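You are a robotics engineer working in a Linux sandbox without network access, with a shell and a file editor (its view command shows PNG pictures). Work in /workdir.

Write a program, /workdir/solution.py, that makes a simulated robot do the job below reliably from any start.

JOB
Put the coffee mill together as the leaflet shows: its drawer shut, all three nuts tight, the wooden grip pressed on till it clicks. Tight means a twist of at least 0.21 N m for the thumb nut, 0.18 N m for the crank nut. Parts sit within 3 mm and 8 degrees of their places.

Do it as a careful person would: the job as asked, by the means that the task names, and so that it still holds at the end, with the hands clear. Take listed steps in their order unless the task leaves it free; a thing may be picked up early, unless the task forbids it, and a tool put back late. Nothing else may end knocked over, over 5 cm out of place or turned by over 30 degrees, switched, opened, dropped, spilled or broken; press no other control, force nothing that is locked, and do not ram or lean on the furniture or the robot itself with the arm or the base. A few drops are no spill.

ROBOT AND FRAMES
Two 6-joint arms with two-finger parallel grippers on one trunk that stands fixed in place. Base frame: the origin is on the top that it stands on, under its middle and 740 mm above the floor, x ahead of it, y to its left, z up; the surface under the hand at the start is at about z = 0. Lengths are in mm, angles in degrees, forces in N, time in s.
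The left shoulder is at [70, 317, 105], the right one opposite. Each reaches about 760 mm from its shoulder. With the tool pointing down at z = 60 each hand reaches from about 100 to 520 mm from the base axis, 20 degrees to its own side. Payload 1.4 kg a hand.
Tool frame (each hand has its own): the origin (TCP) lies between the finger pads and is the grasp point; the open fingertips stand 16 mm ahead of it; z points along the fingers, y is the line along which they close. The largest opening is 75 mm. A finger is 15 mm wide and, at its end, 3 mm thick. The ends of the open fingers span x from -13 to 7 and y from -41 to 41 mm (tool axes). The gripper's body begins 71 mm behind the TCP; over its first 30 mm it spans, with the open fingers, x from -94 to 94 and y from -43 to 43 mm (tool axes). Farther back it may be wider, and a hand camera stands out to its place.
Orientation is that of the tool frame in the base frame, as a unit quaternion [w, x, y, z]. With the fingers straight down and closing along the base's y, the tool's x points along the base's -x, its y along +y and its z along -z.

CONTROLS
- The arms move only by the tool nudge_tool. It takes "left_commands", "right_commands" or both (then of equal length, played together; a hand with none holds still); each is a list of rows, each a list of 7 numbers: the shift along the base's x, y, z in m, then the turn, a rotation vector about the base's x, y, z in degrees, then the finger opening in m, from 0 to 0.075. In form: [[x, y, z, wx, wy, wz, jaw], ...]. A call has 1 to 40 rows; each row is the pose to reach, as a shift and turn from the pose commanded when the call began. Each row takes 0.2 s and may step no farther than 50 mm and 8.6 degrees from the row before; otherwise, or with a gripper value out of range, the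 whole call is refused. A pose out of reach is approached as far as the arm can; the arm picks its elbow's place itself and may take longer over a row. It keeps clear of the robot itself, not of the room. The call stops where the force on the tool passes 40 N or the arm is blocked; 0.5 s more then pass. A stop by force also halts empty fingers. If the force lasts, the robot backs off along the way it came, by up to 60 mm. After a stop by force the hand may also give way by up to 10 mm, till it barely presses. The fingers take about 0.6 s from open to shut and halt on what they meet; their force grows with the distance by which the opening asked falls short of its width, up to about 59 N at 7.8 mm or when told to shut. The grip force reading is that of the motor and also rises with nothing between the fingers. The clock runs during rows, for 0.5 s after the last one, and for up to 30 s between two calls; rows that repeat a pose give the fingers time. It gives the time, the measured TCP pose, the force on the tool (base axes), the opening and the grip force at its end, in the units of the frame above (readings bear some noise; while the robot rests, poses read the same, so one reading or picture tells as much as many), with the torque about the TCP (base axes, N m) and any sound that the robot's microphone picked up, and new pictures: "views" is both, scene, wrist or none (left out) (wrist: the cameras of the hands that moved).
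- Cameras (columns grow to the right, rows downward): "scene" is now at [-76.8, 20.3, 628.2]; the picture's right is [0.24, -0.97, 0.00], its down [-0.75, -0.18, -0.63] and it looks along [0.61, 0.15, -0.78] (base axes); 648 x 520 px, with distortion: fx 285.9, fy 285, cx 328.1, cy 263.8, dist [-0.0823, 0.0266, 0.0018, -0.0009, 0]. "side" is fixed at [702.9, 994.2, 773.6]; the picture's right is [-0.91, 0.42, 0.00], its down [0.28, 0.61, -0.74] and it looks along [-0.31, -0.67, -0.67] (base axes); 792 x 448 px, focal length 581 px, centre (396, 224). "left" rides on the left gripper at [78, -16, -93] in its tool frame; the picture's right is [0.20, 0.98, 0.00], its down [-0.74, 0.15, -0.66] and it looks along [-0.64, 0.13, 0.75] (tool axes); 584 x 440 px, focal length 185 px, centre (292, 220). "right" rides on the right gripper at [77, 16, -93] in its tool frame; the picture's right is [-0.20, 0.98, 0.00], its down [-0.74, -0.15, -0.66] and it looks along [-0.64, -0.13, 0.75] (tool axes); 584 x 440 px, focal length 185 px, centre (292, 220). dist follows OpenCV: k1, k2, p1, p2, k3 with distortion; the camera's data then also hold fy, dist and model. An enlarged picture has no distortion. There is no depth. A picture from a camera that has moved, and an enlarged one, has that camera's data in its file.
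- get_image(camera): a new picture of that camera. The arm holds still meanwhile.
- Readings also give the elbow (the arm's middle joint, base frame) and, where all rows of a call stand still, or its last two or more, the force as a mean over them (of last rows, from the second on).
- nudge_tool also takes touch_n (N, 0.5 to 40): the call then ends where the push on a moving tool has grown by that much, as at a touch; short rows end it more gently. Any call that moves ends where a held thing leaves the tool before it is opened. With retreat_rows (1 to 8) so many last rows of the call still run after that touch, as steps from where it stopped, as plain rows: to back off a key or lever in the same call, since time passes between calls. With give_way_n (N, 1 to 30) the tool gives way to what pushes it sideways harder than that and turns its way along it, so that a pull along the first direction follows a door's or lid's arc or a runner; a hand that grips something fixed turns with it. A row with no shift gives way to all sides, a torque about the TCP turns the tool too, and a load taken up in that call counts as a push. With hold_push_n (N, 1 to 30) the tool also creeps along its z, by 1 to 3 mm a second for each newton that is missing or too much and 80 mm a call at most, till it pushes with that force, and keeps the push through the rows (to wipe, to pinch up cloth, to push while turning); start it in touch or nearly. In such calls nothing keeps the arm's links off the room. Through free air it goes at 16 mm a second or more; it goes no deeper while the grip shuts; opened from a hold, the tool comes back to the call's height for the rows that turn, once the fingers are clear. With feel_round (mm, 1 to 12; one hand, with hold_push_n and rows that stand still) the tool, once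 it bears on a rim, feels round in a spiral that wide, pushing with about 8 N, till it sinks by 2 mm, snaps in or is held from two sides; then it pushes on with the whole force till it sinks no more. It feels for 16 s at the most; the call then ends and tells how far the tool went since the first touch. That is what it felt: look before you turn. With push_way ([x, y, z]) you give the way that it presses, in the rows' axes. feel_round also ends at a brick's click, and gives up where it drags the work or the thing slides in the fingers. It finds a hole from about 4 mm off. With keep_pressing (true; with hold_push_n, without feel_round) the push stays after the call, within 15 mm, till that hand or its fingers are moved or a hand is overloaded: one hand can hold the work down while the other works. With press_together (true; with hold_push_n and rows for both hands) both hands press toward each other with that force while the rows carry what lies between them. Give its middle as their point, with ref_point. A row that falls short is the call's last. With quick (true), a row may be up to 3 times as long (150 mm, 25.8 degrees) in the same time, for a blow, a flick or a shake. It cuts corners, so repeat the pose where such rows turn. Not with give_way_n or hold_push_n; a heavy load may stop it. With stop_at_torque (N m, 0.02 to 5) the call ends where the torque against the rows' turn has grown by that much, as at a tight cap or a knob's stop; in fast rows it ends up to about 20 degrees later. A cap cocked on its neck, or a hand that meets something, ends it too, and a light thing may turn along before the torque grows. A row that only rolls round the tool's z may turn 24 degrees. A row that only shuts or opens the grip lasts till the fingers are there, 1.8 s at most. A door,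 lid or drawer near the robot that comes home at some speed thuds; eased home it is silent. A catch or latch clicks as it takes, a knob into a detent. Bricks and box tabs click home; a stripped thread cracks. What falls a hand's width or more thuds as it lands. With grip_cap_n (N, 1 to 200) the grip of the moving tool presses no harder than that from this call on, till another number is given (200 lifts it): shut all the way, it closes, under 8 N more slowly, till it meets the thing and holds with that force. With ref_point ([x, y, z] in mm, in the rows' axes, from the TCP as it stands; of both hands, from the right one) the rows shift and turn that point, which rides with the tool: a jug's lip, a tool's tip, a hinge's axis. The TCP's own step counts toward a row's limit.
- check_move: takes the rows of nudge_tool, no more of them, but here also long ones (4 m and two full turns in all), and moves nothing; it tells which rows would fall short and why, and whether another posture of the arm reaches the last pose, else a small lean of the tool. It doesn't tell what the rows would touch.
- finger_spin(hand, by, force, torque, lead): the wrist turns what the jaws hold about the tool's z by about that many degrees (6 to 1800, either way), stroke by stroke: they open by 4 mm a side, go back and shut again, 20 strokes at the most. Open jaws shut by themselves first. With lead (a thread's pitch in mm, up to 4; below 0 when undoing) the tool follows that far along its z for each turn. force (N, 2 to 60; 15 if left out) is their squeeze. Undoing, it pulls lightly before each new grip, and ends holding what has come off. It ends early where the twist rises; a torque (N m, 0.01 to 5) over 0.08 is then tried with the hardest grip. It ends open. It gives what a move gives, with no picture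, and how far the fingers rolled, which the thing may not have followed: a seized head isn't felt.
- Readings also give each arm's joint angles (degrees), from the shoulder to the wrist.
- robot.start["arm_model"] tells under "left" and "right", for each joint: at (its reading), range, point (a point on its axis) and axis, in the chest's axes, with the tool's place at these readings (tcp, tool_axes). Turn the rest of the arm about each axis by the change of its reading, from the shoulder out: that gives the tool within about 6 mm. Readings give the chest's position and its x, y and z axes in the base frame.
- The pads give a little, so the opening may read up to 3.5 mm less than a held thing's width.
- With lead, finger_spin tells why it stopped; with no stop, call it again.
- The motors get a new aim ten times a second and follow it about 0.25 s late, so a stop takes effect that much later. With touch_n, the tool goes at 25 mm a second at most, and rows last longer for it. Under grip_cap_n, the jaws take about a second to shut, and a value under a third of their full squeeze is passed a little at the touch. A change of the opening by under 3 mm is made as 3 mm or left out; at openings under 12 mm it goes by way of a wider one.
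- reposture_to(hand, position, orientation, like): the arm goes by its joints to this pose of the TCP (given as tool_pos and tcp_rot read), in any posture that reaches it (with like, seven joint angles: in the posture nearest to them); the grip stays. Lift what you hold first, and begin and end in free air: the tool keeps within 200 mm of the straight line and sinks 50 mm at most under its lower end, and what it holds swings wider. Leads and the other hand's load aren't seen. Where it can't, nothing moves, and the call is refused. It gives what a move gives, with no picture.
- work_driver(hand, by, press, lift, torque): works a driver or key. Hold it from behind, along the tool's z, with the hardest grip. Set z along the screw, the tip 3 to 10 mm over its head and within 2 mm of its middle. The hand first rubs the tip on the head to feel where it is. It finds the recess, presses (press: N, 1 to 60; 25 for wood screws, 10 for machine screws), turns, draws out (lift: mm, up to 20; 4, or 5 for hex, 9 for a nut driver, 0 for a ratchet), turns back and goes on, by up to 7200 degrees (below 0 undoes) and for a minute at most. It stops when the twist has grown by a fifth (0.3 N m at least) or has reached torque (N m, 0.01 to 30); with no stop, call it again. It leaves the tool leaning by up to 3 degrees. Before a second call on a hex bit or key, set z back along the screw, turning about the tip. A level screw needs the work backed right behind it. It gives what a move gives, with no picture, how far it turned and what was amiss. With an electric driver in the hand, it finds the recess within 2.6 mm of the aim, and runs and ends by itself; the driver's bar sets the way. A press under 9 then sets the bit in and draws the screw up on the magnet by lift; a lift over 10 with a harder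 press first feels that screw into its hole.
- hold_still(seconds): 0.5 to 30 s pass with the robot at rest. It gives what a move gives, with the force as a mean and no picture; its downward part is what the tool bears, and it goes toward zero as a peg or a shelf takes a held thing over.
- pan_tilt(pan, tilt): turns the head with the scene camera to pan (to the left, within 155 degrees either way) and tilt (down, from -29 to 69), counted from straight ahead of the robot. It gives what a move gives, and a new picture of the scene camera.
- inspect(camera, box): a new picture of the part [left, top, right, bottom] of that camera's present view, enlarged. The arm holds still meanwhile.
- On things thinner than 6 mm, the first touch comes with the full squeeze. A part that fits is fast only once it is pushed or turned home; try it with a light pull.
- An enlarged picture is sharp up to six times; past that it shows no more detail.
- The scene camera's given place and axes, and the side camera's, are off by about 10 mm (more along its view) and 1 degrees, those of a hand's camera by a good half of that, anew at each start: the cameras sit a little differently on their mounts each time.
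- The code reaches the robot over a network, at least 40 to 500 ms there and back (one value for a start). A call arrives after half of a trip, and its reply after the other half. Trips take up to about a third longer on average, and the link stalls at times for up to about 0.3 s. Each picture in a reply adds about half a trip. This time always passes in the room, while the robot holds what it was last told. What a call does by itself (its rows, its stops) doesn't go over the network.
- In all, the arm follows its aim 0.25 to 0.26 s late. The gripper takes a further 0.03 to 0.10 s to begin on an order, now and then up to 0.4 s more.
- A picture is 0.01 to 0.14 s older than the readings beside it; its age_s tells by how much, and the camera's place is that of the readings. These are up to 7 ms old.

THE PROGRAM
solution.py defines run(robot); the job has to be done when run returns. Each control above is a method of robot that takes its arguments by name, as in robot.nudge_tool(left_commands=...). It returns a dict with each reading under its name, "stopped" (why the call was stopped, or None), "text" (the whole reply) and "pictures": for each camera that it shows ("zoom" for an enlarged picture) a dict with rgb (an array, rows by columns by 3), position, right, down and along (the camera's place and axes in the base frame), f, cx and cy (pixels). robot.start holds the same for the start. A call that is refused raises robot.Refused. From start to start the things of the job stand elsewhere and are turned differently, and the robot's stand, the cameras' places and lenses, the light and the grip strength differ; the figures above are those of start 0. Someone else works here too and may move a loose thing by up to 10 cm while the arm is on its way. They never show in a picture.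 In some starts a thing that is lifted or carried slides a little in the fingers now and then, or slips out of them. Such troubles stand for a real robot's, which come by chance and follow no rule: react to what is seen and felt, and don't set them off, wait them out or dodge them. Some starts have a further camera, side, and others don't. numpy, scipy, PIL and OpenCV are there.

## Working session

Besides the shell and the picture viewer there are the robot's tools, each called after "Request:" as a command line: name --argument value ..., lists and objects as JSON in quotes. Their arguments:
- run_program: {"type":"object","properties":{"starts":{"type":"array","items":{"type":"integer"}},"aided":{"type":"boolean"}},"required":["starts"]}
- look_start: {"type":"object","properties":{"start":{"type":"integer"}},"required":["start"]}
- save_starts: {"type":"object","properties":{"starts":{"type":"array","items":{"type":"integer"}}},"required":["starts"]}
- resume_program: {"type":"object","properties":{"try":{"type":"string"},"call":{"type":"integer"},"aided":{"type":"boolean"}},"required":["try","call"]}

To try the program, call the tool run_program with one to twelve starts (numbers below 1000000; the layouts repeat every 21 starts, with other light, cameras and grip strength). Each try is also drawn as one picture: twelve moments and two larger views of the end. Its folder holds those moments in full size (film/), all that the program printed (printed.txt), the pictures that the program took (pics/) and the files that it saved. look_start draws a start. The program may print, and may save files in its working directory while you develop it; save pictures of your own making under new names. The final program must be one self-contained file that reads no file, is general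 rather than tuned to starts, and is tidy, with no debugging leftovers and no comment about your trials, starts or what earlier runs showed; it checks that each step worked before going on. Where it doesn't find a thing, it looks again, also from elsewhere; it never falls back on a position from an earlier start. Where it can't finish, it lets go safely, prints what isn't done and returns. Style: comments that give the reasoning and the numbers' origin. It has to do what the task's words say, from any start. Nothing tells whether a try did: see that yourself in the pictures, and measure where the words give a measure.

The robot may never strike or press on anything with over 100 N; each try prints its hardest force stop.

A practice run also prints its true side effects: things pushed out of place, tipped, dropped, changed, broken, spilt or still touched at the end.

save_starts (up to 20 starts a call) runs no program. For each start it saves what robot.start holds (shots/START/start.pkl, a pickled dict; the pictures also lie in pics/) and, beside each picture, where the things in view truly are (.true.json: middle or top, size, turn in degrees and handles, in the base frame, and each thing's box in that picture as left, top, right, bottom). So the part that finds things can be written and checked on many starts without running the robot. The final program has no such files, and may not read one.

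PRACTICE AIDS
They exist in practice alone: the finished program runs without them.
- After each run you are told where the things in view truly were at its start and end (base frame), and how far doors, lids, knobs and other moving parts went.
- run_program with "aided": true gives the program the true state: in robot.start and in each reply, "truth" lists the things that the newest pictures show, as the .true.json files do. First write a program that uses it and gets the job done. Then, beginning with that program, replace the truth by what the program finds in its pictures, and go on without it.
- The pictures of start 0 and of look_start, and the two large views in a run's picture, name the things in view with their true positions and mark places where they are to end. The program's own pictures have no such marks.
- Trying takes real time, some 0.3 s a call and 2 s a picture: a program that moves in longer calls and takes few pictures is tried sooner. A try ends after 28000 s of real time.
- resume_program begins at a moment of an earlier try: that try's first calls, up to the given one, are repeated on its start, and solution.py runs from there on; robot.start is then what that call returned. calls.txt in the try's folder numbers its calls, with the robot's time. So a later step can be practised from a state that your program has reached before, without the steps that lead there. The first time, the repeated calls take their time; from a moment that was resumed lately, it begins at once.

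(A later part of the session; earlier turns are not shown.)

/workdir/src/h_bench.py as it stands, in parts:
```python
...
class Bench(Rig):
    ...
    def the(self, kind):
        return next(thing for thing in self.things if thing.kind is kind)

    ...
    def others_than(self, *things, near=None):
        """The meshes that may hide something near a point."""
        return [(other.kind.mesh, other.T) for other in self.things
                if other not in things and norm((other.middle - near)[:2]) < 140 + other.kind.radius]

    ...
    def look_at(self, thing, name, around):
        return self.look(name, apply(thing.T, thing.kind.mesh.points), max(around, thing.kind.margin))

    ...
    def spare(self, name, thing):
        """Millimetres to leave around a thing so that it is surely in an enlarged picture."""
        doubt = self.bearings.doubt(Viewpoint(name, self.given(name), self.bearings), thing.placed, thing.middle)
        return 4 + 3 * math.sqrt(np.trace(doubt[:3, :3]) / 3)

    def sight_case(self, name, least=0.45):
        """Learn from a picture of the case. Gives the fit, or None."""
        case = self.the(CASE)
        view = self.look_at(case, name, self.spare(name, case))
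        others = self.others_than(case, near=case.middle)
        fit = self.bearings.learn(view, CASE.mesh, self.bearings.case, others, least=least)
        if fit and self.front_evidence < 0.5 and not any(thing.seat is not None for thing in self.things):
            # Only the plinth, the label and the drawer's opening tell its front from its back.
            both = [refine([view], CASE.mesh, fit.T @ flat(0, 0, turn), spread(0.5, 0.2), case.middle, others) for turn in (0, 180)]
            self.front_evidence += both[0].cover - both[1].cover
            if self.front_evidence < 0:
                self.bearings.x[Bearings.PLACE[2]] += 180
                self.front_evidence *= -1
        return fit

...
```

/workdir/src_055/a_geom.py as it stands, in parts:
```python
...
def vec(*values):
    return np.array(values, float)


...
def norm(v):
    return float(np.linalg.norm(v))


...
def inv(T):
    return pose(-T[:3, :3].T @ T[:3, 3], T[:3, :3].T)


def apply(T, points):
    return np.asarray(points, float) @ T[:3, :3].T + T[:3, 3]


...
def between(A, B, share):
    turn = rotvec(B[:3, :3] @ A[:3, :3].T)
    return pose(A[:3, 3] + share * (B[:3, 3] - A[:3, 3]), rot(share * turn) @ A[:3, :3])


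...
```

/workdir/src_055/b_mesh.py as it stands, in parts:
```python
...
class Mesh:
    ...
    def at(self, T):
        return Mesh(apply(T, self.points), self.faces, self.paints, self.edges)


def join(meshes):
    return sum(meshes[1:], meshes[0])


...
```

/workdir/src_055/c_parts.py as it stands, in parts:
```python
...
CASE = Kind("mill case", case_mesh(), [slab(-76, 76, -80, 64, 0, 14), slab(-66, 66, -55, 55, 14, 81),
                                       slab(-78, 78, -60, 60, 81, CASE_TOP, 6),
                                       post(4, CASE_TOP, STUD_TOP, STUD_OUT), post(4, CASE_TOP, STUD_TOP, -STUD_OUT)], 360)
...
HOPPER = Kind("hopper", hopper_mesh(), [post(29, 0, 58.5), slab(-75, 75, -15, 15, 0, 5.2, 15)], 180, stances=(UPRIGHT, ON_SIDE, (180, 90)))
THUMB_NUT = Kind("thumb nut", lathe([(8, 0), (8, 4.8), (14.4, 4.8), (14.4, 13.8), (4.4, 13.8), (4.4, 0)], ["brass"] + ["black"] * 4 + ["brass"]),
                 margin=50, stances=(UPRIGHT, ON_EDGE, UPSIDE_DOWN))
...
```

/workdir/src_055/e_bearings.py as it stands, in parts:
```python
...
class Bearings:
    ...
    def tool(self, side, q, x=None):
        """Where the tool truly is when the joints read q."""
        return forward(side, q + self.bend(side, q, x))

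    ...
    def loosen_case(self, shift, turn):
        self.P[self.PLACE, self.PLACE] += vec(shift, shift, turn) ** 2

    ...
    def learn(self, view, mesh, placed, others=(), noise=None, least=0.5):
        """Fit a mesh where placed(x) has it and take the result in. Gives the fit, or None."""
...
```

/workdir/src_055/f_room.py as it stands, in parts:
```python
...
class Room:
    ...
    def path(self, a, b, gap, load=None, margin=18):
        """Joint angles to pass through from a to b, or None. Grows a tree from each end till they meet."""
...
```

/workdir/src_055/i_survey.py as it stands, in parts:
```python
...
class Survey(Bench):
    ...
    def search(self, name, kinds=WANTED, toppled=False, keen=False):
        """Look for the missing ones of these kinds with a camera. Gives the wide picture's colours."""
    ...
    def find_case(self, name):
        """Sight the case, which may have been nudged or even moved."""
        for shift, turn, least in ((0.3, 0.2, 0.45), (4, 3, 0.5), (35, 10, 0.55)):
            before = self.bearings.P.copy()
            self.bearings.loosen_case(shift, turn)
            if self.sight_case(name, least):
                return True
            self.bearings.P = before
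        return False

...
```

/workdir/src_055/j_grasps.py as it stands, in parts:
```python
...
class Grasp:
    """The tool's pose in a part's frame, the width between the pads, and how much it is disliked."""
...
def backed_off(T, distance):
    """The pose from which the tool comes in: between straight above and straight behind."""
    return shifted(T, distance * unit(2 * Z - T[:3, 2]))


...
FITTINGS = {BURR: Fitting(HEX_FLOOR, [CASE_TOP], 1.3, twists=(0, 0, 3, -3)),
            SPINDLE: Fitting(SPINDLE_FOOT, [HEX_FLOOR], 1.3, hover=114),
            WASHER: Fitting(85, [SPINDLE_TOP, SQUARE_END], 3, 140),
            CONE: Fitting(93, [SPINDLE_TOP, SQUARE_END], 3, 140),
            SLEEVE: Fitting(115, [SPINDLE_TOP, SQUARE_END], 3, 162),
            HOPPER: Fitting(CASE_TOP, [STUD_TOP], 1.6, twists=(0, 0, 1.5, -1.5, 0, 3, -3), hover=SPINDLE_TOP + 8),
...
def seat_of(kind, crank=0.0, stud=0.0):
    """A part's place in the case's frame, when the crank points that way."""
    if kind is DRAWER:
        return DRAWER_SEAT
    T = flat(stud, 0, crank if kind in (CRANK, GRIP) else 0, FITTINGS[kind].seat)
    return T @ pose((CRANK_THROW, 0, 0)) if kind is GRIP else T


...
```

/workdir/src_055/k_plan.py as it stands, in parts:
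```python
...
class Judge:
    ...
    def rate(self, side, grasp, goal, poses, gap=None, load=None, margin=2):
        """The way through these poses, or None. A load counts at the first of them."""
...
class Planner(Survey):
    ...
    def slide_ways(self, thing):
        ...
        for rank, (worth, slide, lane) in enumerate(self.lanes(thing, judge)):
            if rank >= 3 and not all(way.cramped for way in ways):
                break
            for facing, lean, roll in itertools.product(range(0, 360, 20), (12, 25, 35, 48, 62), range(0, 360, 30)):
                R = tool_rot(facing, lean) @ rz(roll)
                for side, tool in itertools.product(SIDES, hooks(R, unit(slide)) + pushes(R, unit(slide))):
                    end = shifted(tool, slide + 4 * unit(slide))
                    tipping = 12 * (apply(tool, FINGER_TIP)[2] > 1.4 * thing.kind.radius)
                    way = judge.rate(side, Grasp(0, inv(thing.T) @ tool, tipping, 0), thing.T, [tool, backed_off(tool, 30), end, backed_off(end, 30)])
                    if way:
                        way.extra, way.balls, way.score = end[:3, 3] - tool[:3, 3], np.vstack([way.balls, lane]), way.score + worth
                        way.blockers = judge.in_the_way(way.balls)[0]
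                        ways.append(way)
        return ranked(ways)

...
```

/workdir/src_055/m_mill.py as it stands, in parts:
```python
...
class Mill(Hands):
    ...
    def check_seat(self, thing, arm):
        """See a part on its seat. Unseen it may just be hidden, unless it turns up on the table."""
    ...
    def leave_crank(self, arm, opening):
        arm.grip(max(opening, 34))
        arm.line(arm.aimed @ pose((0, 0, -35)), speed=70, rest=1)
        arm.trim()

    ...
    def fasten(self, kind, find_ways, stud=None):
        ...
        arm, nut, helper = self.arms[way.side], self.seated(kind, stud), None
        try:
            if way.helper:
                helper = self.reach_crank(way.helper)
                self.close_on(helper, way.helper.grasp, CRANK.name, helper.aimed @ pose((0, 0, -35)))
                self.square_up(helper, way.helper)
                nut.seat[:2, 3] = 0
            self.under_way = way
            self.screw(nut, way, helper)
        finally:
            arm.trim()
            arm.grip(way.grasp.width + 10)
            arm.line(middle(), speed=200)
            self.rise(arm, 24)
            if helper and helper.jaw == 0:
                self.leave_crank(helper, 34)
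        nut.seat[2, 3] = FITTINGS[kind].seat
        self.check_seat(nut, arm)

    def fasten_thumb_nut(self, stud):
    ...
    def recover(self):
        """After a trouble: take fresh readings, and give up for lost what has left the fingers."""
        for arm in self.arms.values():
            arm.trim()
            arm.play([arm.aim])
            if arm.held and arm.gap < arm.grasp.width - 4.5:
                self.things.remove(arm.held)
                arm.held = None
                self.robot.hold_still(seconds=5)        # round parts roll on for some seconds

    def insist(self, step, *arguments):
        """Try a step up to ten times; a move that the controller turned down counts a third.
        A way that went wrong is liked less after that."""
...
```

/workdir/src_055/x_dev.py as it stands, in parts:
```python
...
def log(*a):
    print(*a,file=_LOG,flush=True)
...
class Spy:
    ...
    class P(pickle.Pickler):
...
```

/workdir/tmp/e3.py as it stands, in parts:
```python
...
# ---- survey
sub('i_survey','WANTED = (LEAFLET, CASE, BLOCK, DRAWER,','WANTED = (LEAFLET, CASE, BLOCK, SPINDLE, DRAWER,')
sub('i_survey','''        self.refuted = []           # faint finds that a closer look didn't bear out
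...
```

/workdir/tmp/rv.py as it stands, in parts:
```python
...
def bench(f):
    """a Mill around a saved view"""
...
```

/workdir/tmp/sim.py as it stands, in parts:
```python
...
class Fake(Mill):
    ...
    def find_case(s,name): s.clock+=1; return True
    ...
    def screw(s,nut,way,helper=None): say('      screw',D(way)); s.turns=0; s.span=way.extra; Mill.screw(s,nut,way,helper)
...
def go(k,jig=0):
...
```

View /workdir/tmp/a.png

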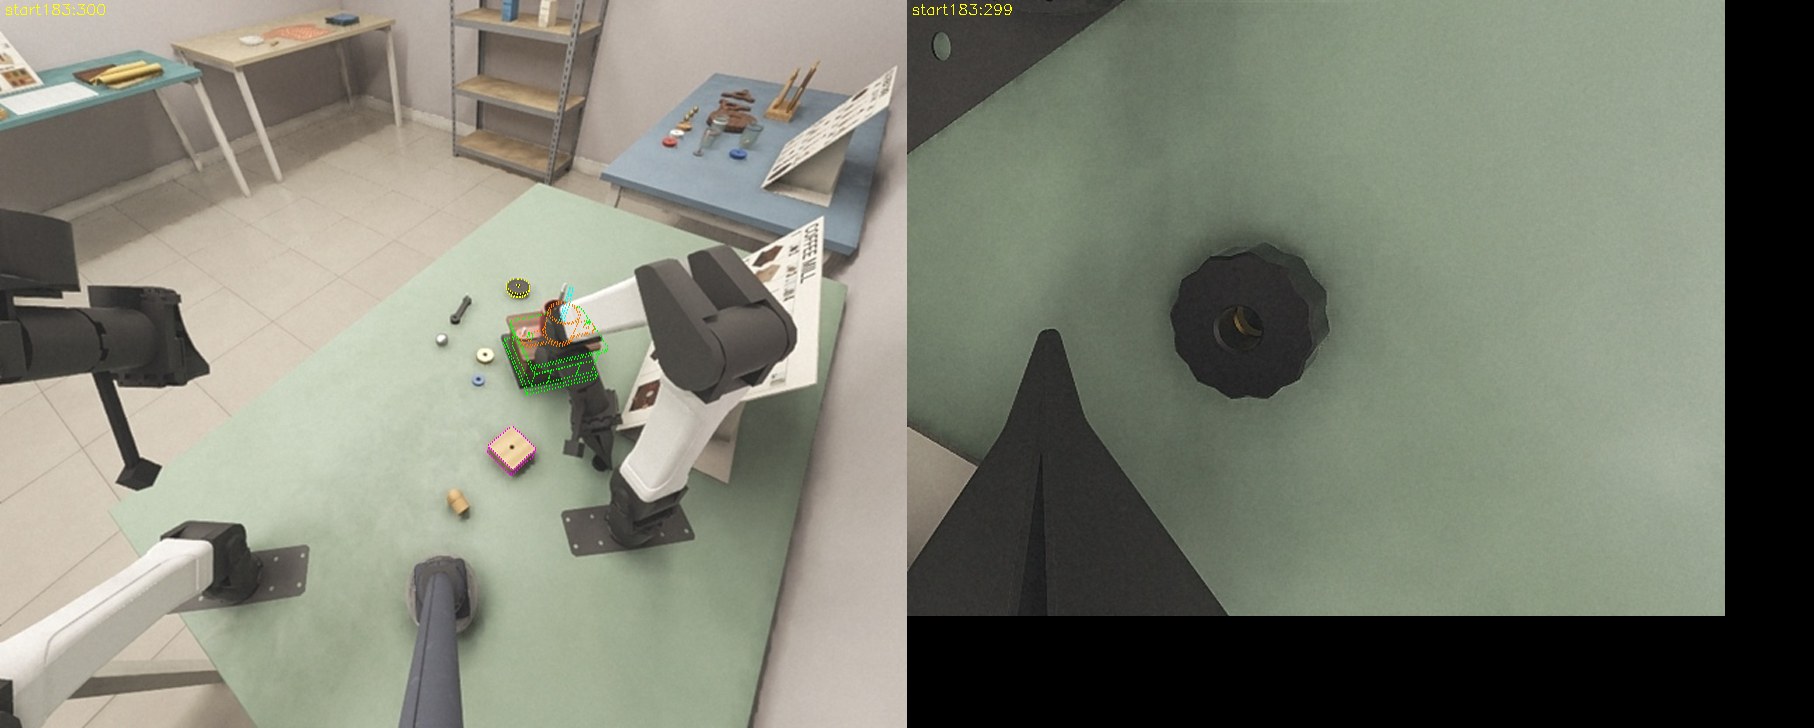

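```bash
cd /workdir; cat > tmp/q.py <<'E'
from tmp.rv import *
import glob,re
rows=[]
MESH=join([CASE.mesh,HOPPER.mesh.at(seat_of(HOPPER))])
for f in sorted(glob.glob('runs/046_*/log.txt')+glob.glob('runs/055_*/log.txt')):
    L=open(f).read().split('\n'); step=None
    for i,l in enumerate(L):
        if l.startswith('STEP'): step=int(l.split()[1])
        if '> feel_in' in l and step in (11,12):
            m=re.search(r'sight_case v(\d+) #\d+ (left|right).*fit',L[i-1])
            if not m: print(f,step,'nofit',L[i-1][:70]); continue
            end=None
            for s in L[i+1:]:
                r=re.search(r'sink #\d+ (\w+) \[(.*?)\] -> \[(.*?)\]',s)
                if not r: break
                end=np.array([float(x) for x in r[3].split()])
            stud=vec(-60 if step==11 else 60,0,105); out=[]
            for mesh,skip in ((CASE.mesh,()),(MESH,(HOPPER,))):
                b,v=bench(os.path.dirname(f)+'/v%03d.pkl'%int(m[1]))
                case=b.the(CASE); C=b.bearings.case()
                for t in b.things:
                    if t.kind is not CASE and norm(t.T[:2,3]-C[:2,3])<70 and t.T[2,3]>10 and t.T[2,3]<116 and not (t.kind is THUMB_NUT and t.T[2,3]>105): t.seat=inv(C)@t.T
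                others=b.others_than(case,*[t for t in b.things if t.kind in skip],near=case.middle)
                fit=b.bearings.learn(v,mesh,b.bearings.case,others,least=0.45)
                T=b.bearings.tool(m[2],v.given)
                out.append((fit,inv(T)@b.bearings.case(),apply(inv(T)@b.bearings.case(),stud)))
            e=(end-stud)[:2]; d=(out[0][1][:3,:3].T@(out[1][2]-out[0][2]))[:2]
            print(f[5:17],step,'err',e.round(1),'->',(e-d).round(1),[o[0] and (round(o[0].cover,2),o[0].count,round(o[0].strain,1)) for o in out],flush=True)
            rows.append((norm(e),norm(e-d)))
print(np.mean(rows,0),np.median(rows,0))
E
time ./py tmp/q.py
```

```text
046_start168 11 err [-0.5  0.1] -> [-0.5  0.1] [(0.64, 334, 2.0), (0.59, 196, 2.2)]
046_start168 12 err [-1.2 -0.7] -> [-1.2 -0.7] [(0.61, 191, 1.6), (0.59, 189, 1.7)]
046_start170 11 err [-1.4 -1.3] -> [-1.4 -1.3] [(0.67, 336, 1.6), (0.6, 199, 1.6)]
046_start170 12 err [ 2.4 -0.6] -> [ 2.3 -0.7] [(0.64, 310, 2.4), (0.59, 180, 2.5)]
046_start171 11 err [ 0.1 -2.5] -> [ 0.1 -2.5] [(0.62, 346, 3.8), (0.57, 195, 3.7)]
046_start171 12 err [ 1.7 -1.6] -> [ 1.7 -1.6] [(0.62, 200, 2.0), (0.56, 196, 2.0)]
046_start172 11 err [-1.2 -0. ] -> [-1.  -0.1] [(0.61, 196, 3.8), (0.57, 354, 3.7)]
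046_start172 12 err [0.7 0.3] -> [0.7 0.3] [(0.68, 187, 3.1), (0.64, 188, 2.9)]
046_start173 11 err [0.2 1.6] -> [0.3 1.5] [(0.58, 390, 1.9), (0.58, 217, 1.9)]
046_start173 12 err [-0.2  0.1] -> [-0.2  0.1] [(0.68, 342, 2.3), (0.63, 341, 2.1)]
046_start174 11 err [ 0.4 -0.1] -> [ 0.5 -0.2] [(0.6, 211, 2.7), (0.57, 207, 2.6)]
046_start174 12 err [ 2.  -0.5] -> [ 2.  -0.5] [(0.65, 190, 4.6), (0.64, 190, 4.5)]
046_start175 11 err [-0.4 -0.5] -> [-0.4 -0.6] [(0.72, 289, 2.3), (0.66, 318, 2.4)]
046_start175 12 err [-0.2 -1. ] -> [-0.2 -1. ] [(0.66, 334, 3.5), (0.62, 334, 3.5)]
046_start176 11 err [-1.2 -2.5] -> [-1.2 -2.5] [(0.65, 190, 2.4), (0.61, 331, 2.4)]
046_start176 12 err [0.6 1.2] -> [0.9 1.5] [(0.52, 212, 3.4), (0.46, 214, 3.5)]
046_start177 11 err [ 0.6 -0.1] -> [ 0.6 -0.1] [(0.61, 334, 2.8), (0.56, 193, 2.7)]
046_start177 12 err [ 2.  -1.7] -> [ 2.  -1.7] [(0.52, 342, 2.5), (0.47, 195, 2.5)]
046_start179 11 err [-0.8 -1.2] -> [-0.5 -1. ] [(0.66, 324, 2.1), (0.6, 190, 1.6)]
046_start179 12 err [-0.6 -1. ] -> [-0.8 -0.9] [(0.61, 343, 3.1), (0.57, 201, 2.9)]
055_start180 11 err [-0.5 -1.9] -> [-0.4 -1.7] [(0.64, 189, 3.0), (0.58, 342, 2.8)]
055_start180 12 err [ 1.7 -0.2] -> [ 1.7 -0.2] [(0.66, 314, 2.5), (0.6, 178, 2.5)]
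055_start181 11 err [0.1 0.4] -> [0.1 0.5] [(0.89, 143, 3.0), (0.77, 258, 2.4)]
055_start181 12 err [-1.6 -0.7] -> [-1.6 -0.7] [(0.68, 178, 1.0), (0.59, 308, 0.9)]
055_start182 11 err [-0.8 -1.9] -> [-0.8 -1.9] [(0.61, 321, 2.3), (0.58, 190, 2.2)]
055_start182 12 err [ 0.3 -0.3] -> [ 0.3 -0.1] [(0.59, 318, 3.1), (0.61, 181, 2.8)]
055_start183 11 err [-2.6  1.8] -> [-2.6  1.8] [(0.67, 387, 0.9), (0.61, 225, 0.8)]
055_start183 12 err [-2.1  3.3] -> [-10.1   3.6] [(0.76, 169, 1.2), (0.77, 236, 1.7)]
055_start184 11 err [-0.8 -0.6] -> [-0.9 -0.8] [(0.67, 328, 3.9), (0.65, 345, 3.8)]
055_start184 12 err [-2.1  0.7] -> [-2.1  0.7] [(0.64, 319, 2.3), (0.58, 182, 2.2)]
055_start185 11 err [-0.2  0.1] -> [-0.2 -0.2] [(0.68, 195, 4.5), (0.6, 203, 4.6)]
055_start185 12 err [-0.8  0.1] -> [-0.8  0.1] [(0.64, 308, 2.6), (0.56, 173, 2.5)]
055_start186 11 err [-2.5  2. ] -> [-2.4  2. ] [(0.58, 194, 1.6), (0.55, 337, 1.7)]
055_start186 12 err [1.9 1.7] -> [1.8 1.5] [(0.58, 227, 2.5), (0.57, 226, 2.3)]
055_start187 11 err [ 1.6 -1.2] -> [ 1.6 -1.2] [(0.55, 229, 5.9), (0.51, 395, 5.8)]
055_start187 12 err [ 1.1 -0.1] -> [ 1.  -0.1] [(0.73, 343, 2.3), (0.69, 192, 2.4)]
055_start190 11 err [-0.5 -0.1] -> [-0.5 -0.1] [(0.64, 332, 1.8), (0.58, 193, 1.8)]
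055_start190 12 err [ 1.5 -0.7] -> [ 1.4 -0.6] [(0.61, 315, 2.4), (0.55, 182, 2.3)]
055_start191 11 err [-1.4 -1.1] -> [-1.4 -1.1] [(0.73, 164, 2.2), (0.62, 309, 2.2)]
055_start191 12 err [1.3 0.6] -> [1.3 0.6] [(0.7, 301, 3.4), (0.64, 303, 3.3)]
055_start195 11 err [-0.9  1.3] -> [-1.   1.3] [(0.59, 358, 1.7), (0.54, 361, 1.9)]
055_start195 12 err [0.2 0.8] -> [0.2 0.8] [(0.58, 200, 2.2), (0.54, 201, 2.3)]
055_start199 11 err [0.4 0.7] -> [ 0.9 -0. ] [(0.87, 68, 1.2), (0.65, 253, 3.0)]
055_start199 12 err [1.9 0.3] -> [ 1.6 -0.1] [(0.46, 182, 2.0), None]
[1.55 1.69] [1.51 1.54]
real	0m19.392s
user	0m19.163s
sys	0m0.120s
```

```bash
cd /workdir; cat > tmp/e1.py <<'E'
from tmp.ed import *
sub('k_plan','''                    way = judge.rate(side, Grasp(0, inv(thing.T) @ tool, tipping, 0), thing.T, [tool, backed_off(tool, 30), end, backed_off(end, 30)])
''','''                    poses = [tool, backed_off(tool, 30), end, backed_off(end, 30)]
                    # Near the arm's own column, the wrist swings some three times as far as the fingers go.
                    poses += [between(tool, end, share) for share in np.linspace(0, 1, round(norm(slide) / 12))[1:-1]]
                    way = judge.rate(side, Grasp(0, inv(thing.T) @ tool, tipping, 0), thing.T, poses)
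''')
sub('h_bench','''    def sight_case(self, name, least=0.45):
        """Learn from a picture of the case. Gives the fit, or None."""
        case = self.the(CASE)
        view = self.look_at(case, name, self.spare(name, case))
        others = self.others_than(case, near=case.middle)
        fit = self.bearings.learn(view, CASE.mesh, self.bearings.case, others, least=least)
''','''    def sight_case(self, name, least=0.45, parts=()):
        """Learn from a picture of the case, taken as one with these of its parts. Gives the fit, or None."""
        case = self.the(CASE)
        view = self.look_at(case, name, self.spare(name, case))
        others = self.others_than(case, *parts, near=case.middle)
        mesh = join([CASE.mesh] + [part.kind.mesh.at(part.seat) for part in parts]) if parts else CASE.mesh
        fit = self.bearings.learn(view, mesh, self.bearings.case, others, least=least)
''')
sub('i_survey','''        """Sight the case, which may have been nudged or even moved."""
        for shift, turn, least in ((0.3, 0.2, 0.45), (4, 3, 0.5), (35, 10, 0.55)):
            before = self.bearings.P.copy()
            self.bearings.loosen_case(shift, turn)
            if self.sight_case(name, least):
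''','''        """Sight the case, which may have been nudged or even moved. From close by, little but its
        long edges may show; the hopper then tells how far it has gone along them."""
        hopper = [thing for thing in self.things if thing.kind is HOPPER and thing.seat is not None]
        for shift, turn, least, parts in ((0.3, 0.2, 0.45, ()), (4, 3, 0.5, hopper), (35, 10, 0.55, hopper)):
            before = self.bearings.P.copy()
            self.bearings.loosen_case(shift, turn)
            if self.sight_case(name, least, parts):
''')
sub('m_mill','''            self.screw(nut, way, helper)
        finally:''','''            self.screw(nut, way, helper)
            nut.seat[2, 3] = FITTINGS[kind].seat
        finally:''')
sub('m_mill','''                self.leave_crank(helper, 34)
        nut.seat[2, 3] = FITTINGS[kind].seat
        self.check_seat(nut, arm)
''','''                self.leave_crank(helper, 34)
            self.check_seat(nut, arm)
''')
sub('m_mill','''        """After a trouble: take fresh readings, and give up for lost what has left the fingers."""''',
'''        """After a trouble: take fresh readings, give up for lost what has left the fingers, and see whether the case was nudged."""''')
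sub('m_mill','''        # round parts roll on for some seconds
''','''        # round parts roll on for some seconds
        if any(thing.seat is not None for thing in self.things):
            self.find_case("scene")
''')
E
PYTHONPATH=. python3 tmp/e1.py; grep -n "def between" -A6 src/a_geom.py; grep -n "sight_case\|find_case" tmp/sim.py; grep -n TROUBLE runs/055_start195/log.txt | cut -c1-200; grep -n "STEP" runs/055_start195/log.txt | cut -c1-80
```

```text
92:def between(A, B, share):
93-    turn = rotvec(B[:3, :3] @ A[:3, :3].T)
94-    return pose(A[:3, 3] + share * (B[:3, 3] - A[:3, 3]), rot(share * turn) @ A[:3, :3])
95-
96-
97-def apart(A, B):
98-    """Distance and angle between two poses."""
25:    def find_case(s,name): s.clock+=1; return True
51:  TROUBLE #68 114s the thumb nut has been moved ['insert_drawer', 'fetch', 'w', 'clear', 'shift', 'w', 'take_thing', 'approach']
120:  TROUBLE #278 501s the outer burr doesn't go on ['fit', 'put_on', 'w', 'feel_in']
194:  TROUBLE #422 754s the arm would meet the robot ['fit', 'put_on', 'fetch', 'begin', 'park', 'travel', 'follow', 'glide', 'play']
198:  TROUBLE #429 764s the arm would meet the robot ['fit', 'put_on', 'fetch', 'begin', 'park', 'travel', 'follow', 'glide', 'play']
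202:  TROUBLE #436 774s the arm would meet the robot ['fit', 'put_on', 'fetch', 'begin', 'park', 'travel', 'follow', 'glide', 'play']
207:  TROUBLE #443 783s the arm would meet the robot ['fit', 'put_on', 'fetch', 'begin', 'park', 'travel', 'follow', 'glide', 'play']
211:  TROUBLE #450 791s the arm would meet the robot ['fit', 'put_on', 'fetch', 'begin', 'park', 'travel', 'follow', 'glide', 'play']
215:  TROUBLE #457 800s the arm would meet the robot ['fit', 'put_on', 'fetch', 'begin', 'park', 'travel', 'follow', 'glide', 'play']
219:  TROUBLE #464 810s the arm would meet the robot ['fit', 'put_on', 'fetch', 'begin', 'park', 'travel', 'follow', 'glide', 'play']
223:  TROUBLE #471 819s the arm would meet the robot ['fit', 'put_on', 'fetch', 'begin', 'park', 'travel', 'follow', 'glide', 'play']
227:  TROUBLE #478 827s the arm would meet the robot ['fit', 'put_on', 'fetch', 'begin', 'park', 'travel', 'follow', 'glide', 'play']
231:  TROUBLE #485 834s the arm would meet the robot ['fit', 'put_on', 'fetch', 'begin', 'park', 'travel', 'follow', 'glide', 'play']
235:  TROUBLE #492 843s the arm would meet the robot ['fit', 'put_on', 'fetch', 'begin', 'park', 'travel', 'follow', 'glide', 'play']
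240:  TROUBLE #499 852s the arm would meet the robot ['fit', 'put_on', 'fetch', 'begin', 'park', 'travel', 'follow', 'glide', 'play']
244:  TROUBLE #505 859s the arm would meet the robot ['fit', 'put_on', 'fetch', 'begin', 'park', 'travel', 'follow', 'glide', 'play']
1:STEP 0 find the parts #0 0s cpu 1 real 0
41:STEP 1 make way for the drawer #59 103s cpu 8 real 152
45:STEP 2 put the drawer in #63 108s cpu 9 real 162
67:STEP 3 shut the drawer #104 184s cpu 13 real 277
74:STEP 4 bring the case within reach #118 210s cpu 14 real 312
80:STEP 5 put the outer burr on #147 262s cpu 18 real 397
152:STEP 6 put the spindle on #358 644s cpu 29 real 972
169:STEP 7 put the thrust washer on #382 684s cpu 31 real 1045
186:STEP 8 put the cone burr on #407 727s cpu 32 real 1115
258:STEP 9 put the sleeve on #524 896s cpu 41 real 1452
275:STEP 10 put the hopper on #552 946s cpu 43 real 1522
293:STEP 11 tighten the first thumb nut #579 995s cpu 46 real 1596
350:STEP 12 tighten the second thumb nut #704 1273s cpu 49 real 2146
387:STEP 13 put the hopper cover on #782 1474s cpu 51 real 2697
414:STEP 14 put the grind ring on #837 1572s cpu 54 real 2961
428:STEP 15 put the lock ring on #859 1617s cpu 56 real 3042
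443:STEP 16 put the crank arm on #882 1660s cpu 58 real 3123
463:STEP 17 tighten the crank nut #913 1715s cpu 62 real 3258
510:STEP 18 press the wooden grip on #1016 1974s cpu 65 real 4211
531:STEP 19 see that the drawer is still shut #1059 2059s cpu 69 real 4334
```

```bash
cd /workdir; for r in 182 181 187 199; do echo == $r; grep -n "TROUBLE" runs/055_start$r/log.txt | cut -c1-170; done; sed -n '/def rake_way/,/def lanes/p' src/k_plan.py
```

```text
== 182
167:  TROUBLE #304 396s a pose is out of reach ['fit', 'put_on', 'fetch', 'shift', 'w', 'rake', 'line', 'command_for']
303:  TROUBLE #634 979s the fingers meet something ['fit', 'put_on', 'fetch', 'w', 'take_thing', 'come_in']
465:  TROUBLE #994 1527s the wooden grip doesn't go on ['fit_grip', 'put_on', 'w', 'feel_in']
502:  TROUBLE #1129 1688s the wooden grip doesn't go on ['fit_grip', 'put_on', 'w', 'feel_in']
== 181
373:  TROUBLE #690 1083s the arm would meet the robot ['fit_grip', 'put_on', 'fetch', 'shift', 'w', 'take_thing', 'begin']
378:  TROUBLE #696 1091s the arm would meet the robot ['fit_grip', 'put_on', 'fetch', 'shift', 'w', 'take_thing', 'come_in', 'line', 'glide', 'play']
381:  TROUBLE #700 1092s there is no free path ['fit_grip', 'put_on', 'fetch', 'shift', 'w', 'take_thing', 'begin', 'park', 'travel']
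404:  TROUBLE #749 1163s the wooden grip sticks on its way ['fit_grip', 'put_on', 'w', 'feel_in']
== 187
57:  TROUBLE #154 141s the wooden grip has been moved ['insert_drawer', 'fetch', 'w', 'clear', 'shift', 'w', 'take_thing', 'approach']
194:  TROUBLE #441 521s the hopper sticks on its way ['fit', 'put_on', 'w', 'feel_in']
204:  TROUBLE #455 538s the hopper has been moved ['fit', 'put_on', 'fetch', 'w', 'take_thing', 'approach']
== 199
78:  TROUBLE #126 155s stopped in row 5 (left hand): the held thing left the tool; the commanded pose is now the measured one ['fit', 'put_on', 'travel', 'follow', 'glide
237:  TROUBLE #427 620s the thumb nut has been moved ['fasten_thumb_nut', 'fasten', 'put_on', 'fetch', 'w', 'take_thing', 'approach']
278:  TROUBLE #535 830s the fingers lost the thumb nut ['fasten_thumb_nut', 'fasten', 'w', 'screw']
    def rake_way(self, thing):
        """With the hand rolled over, the camera no longer limits the lean and the arm reaches some 40 mm
        farther. A corner of the shut fingers then drops into a hole and draws the thing in by `extra`."""
        judge, ways = Judge(self, [thing]), []
        for side, (hole, radius), roll, lean, short in itertools.product(SIDES, HOOKS.get(thing.kind, ()), (-55, 55, -65, 65, -80, 80), range(40, 73), (0, 1.5, 3)):
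            hole = apply(thing.T, hole)
            if norm(hole - ARM_FOOT[side]) < 600:
                continue
            outward = unit((hole - ARM_FOOT[side]) * (1, 1, 0))
            R = tool_rot(heading(outward), lean) @ rz(roll)
            corner = min(TIP_CORNERS @ R.T, key=lambda point: point[2])
            tool = pose(hole + (max(9 - radius, -radius / 3) - short) * outward - 0.4 * radius * Z - corner, R)
            lane = np.array([(*(thing.middle - share * outward)[:2], 10, thing.kind.radius) for share in (15, 30)])
            way = judge.rate(side, Grasp(0, inv(thing.T) @ tool, lean / 2 + 4 * short + 3 * (abs(roll) < 60), 0), thing.T, [tool, backed_off(tool, 30), shifted(tool, -35 * outward)], margin=0)
            if way:
                way.extra, way.balls = -35 * outward, np.vstack([way.balls, lane])
                way.blockers = judge.in_the_way(way.balls)[0]
                ways.append(way)
        return best(ways)

    def lanes(self, thing, judge):
```

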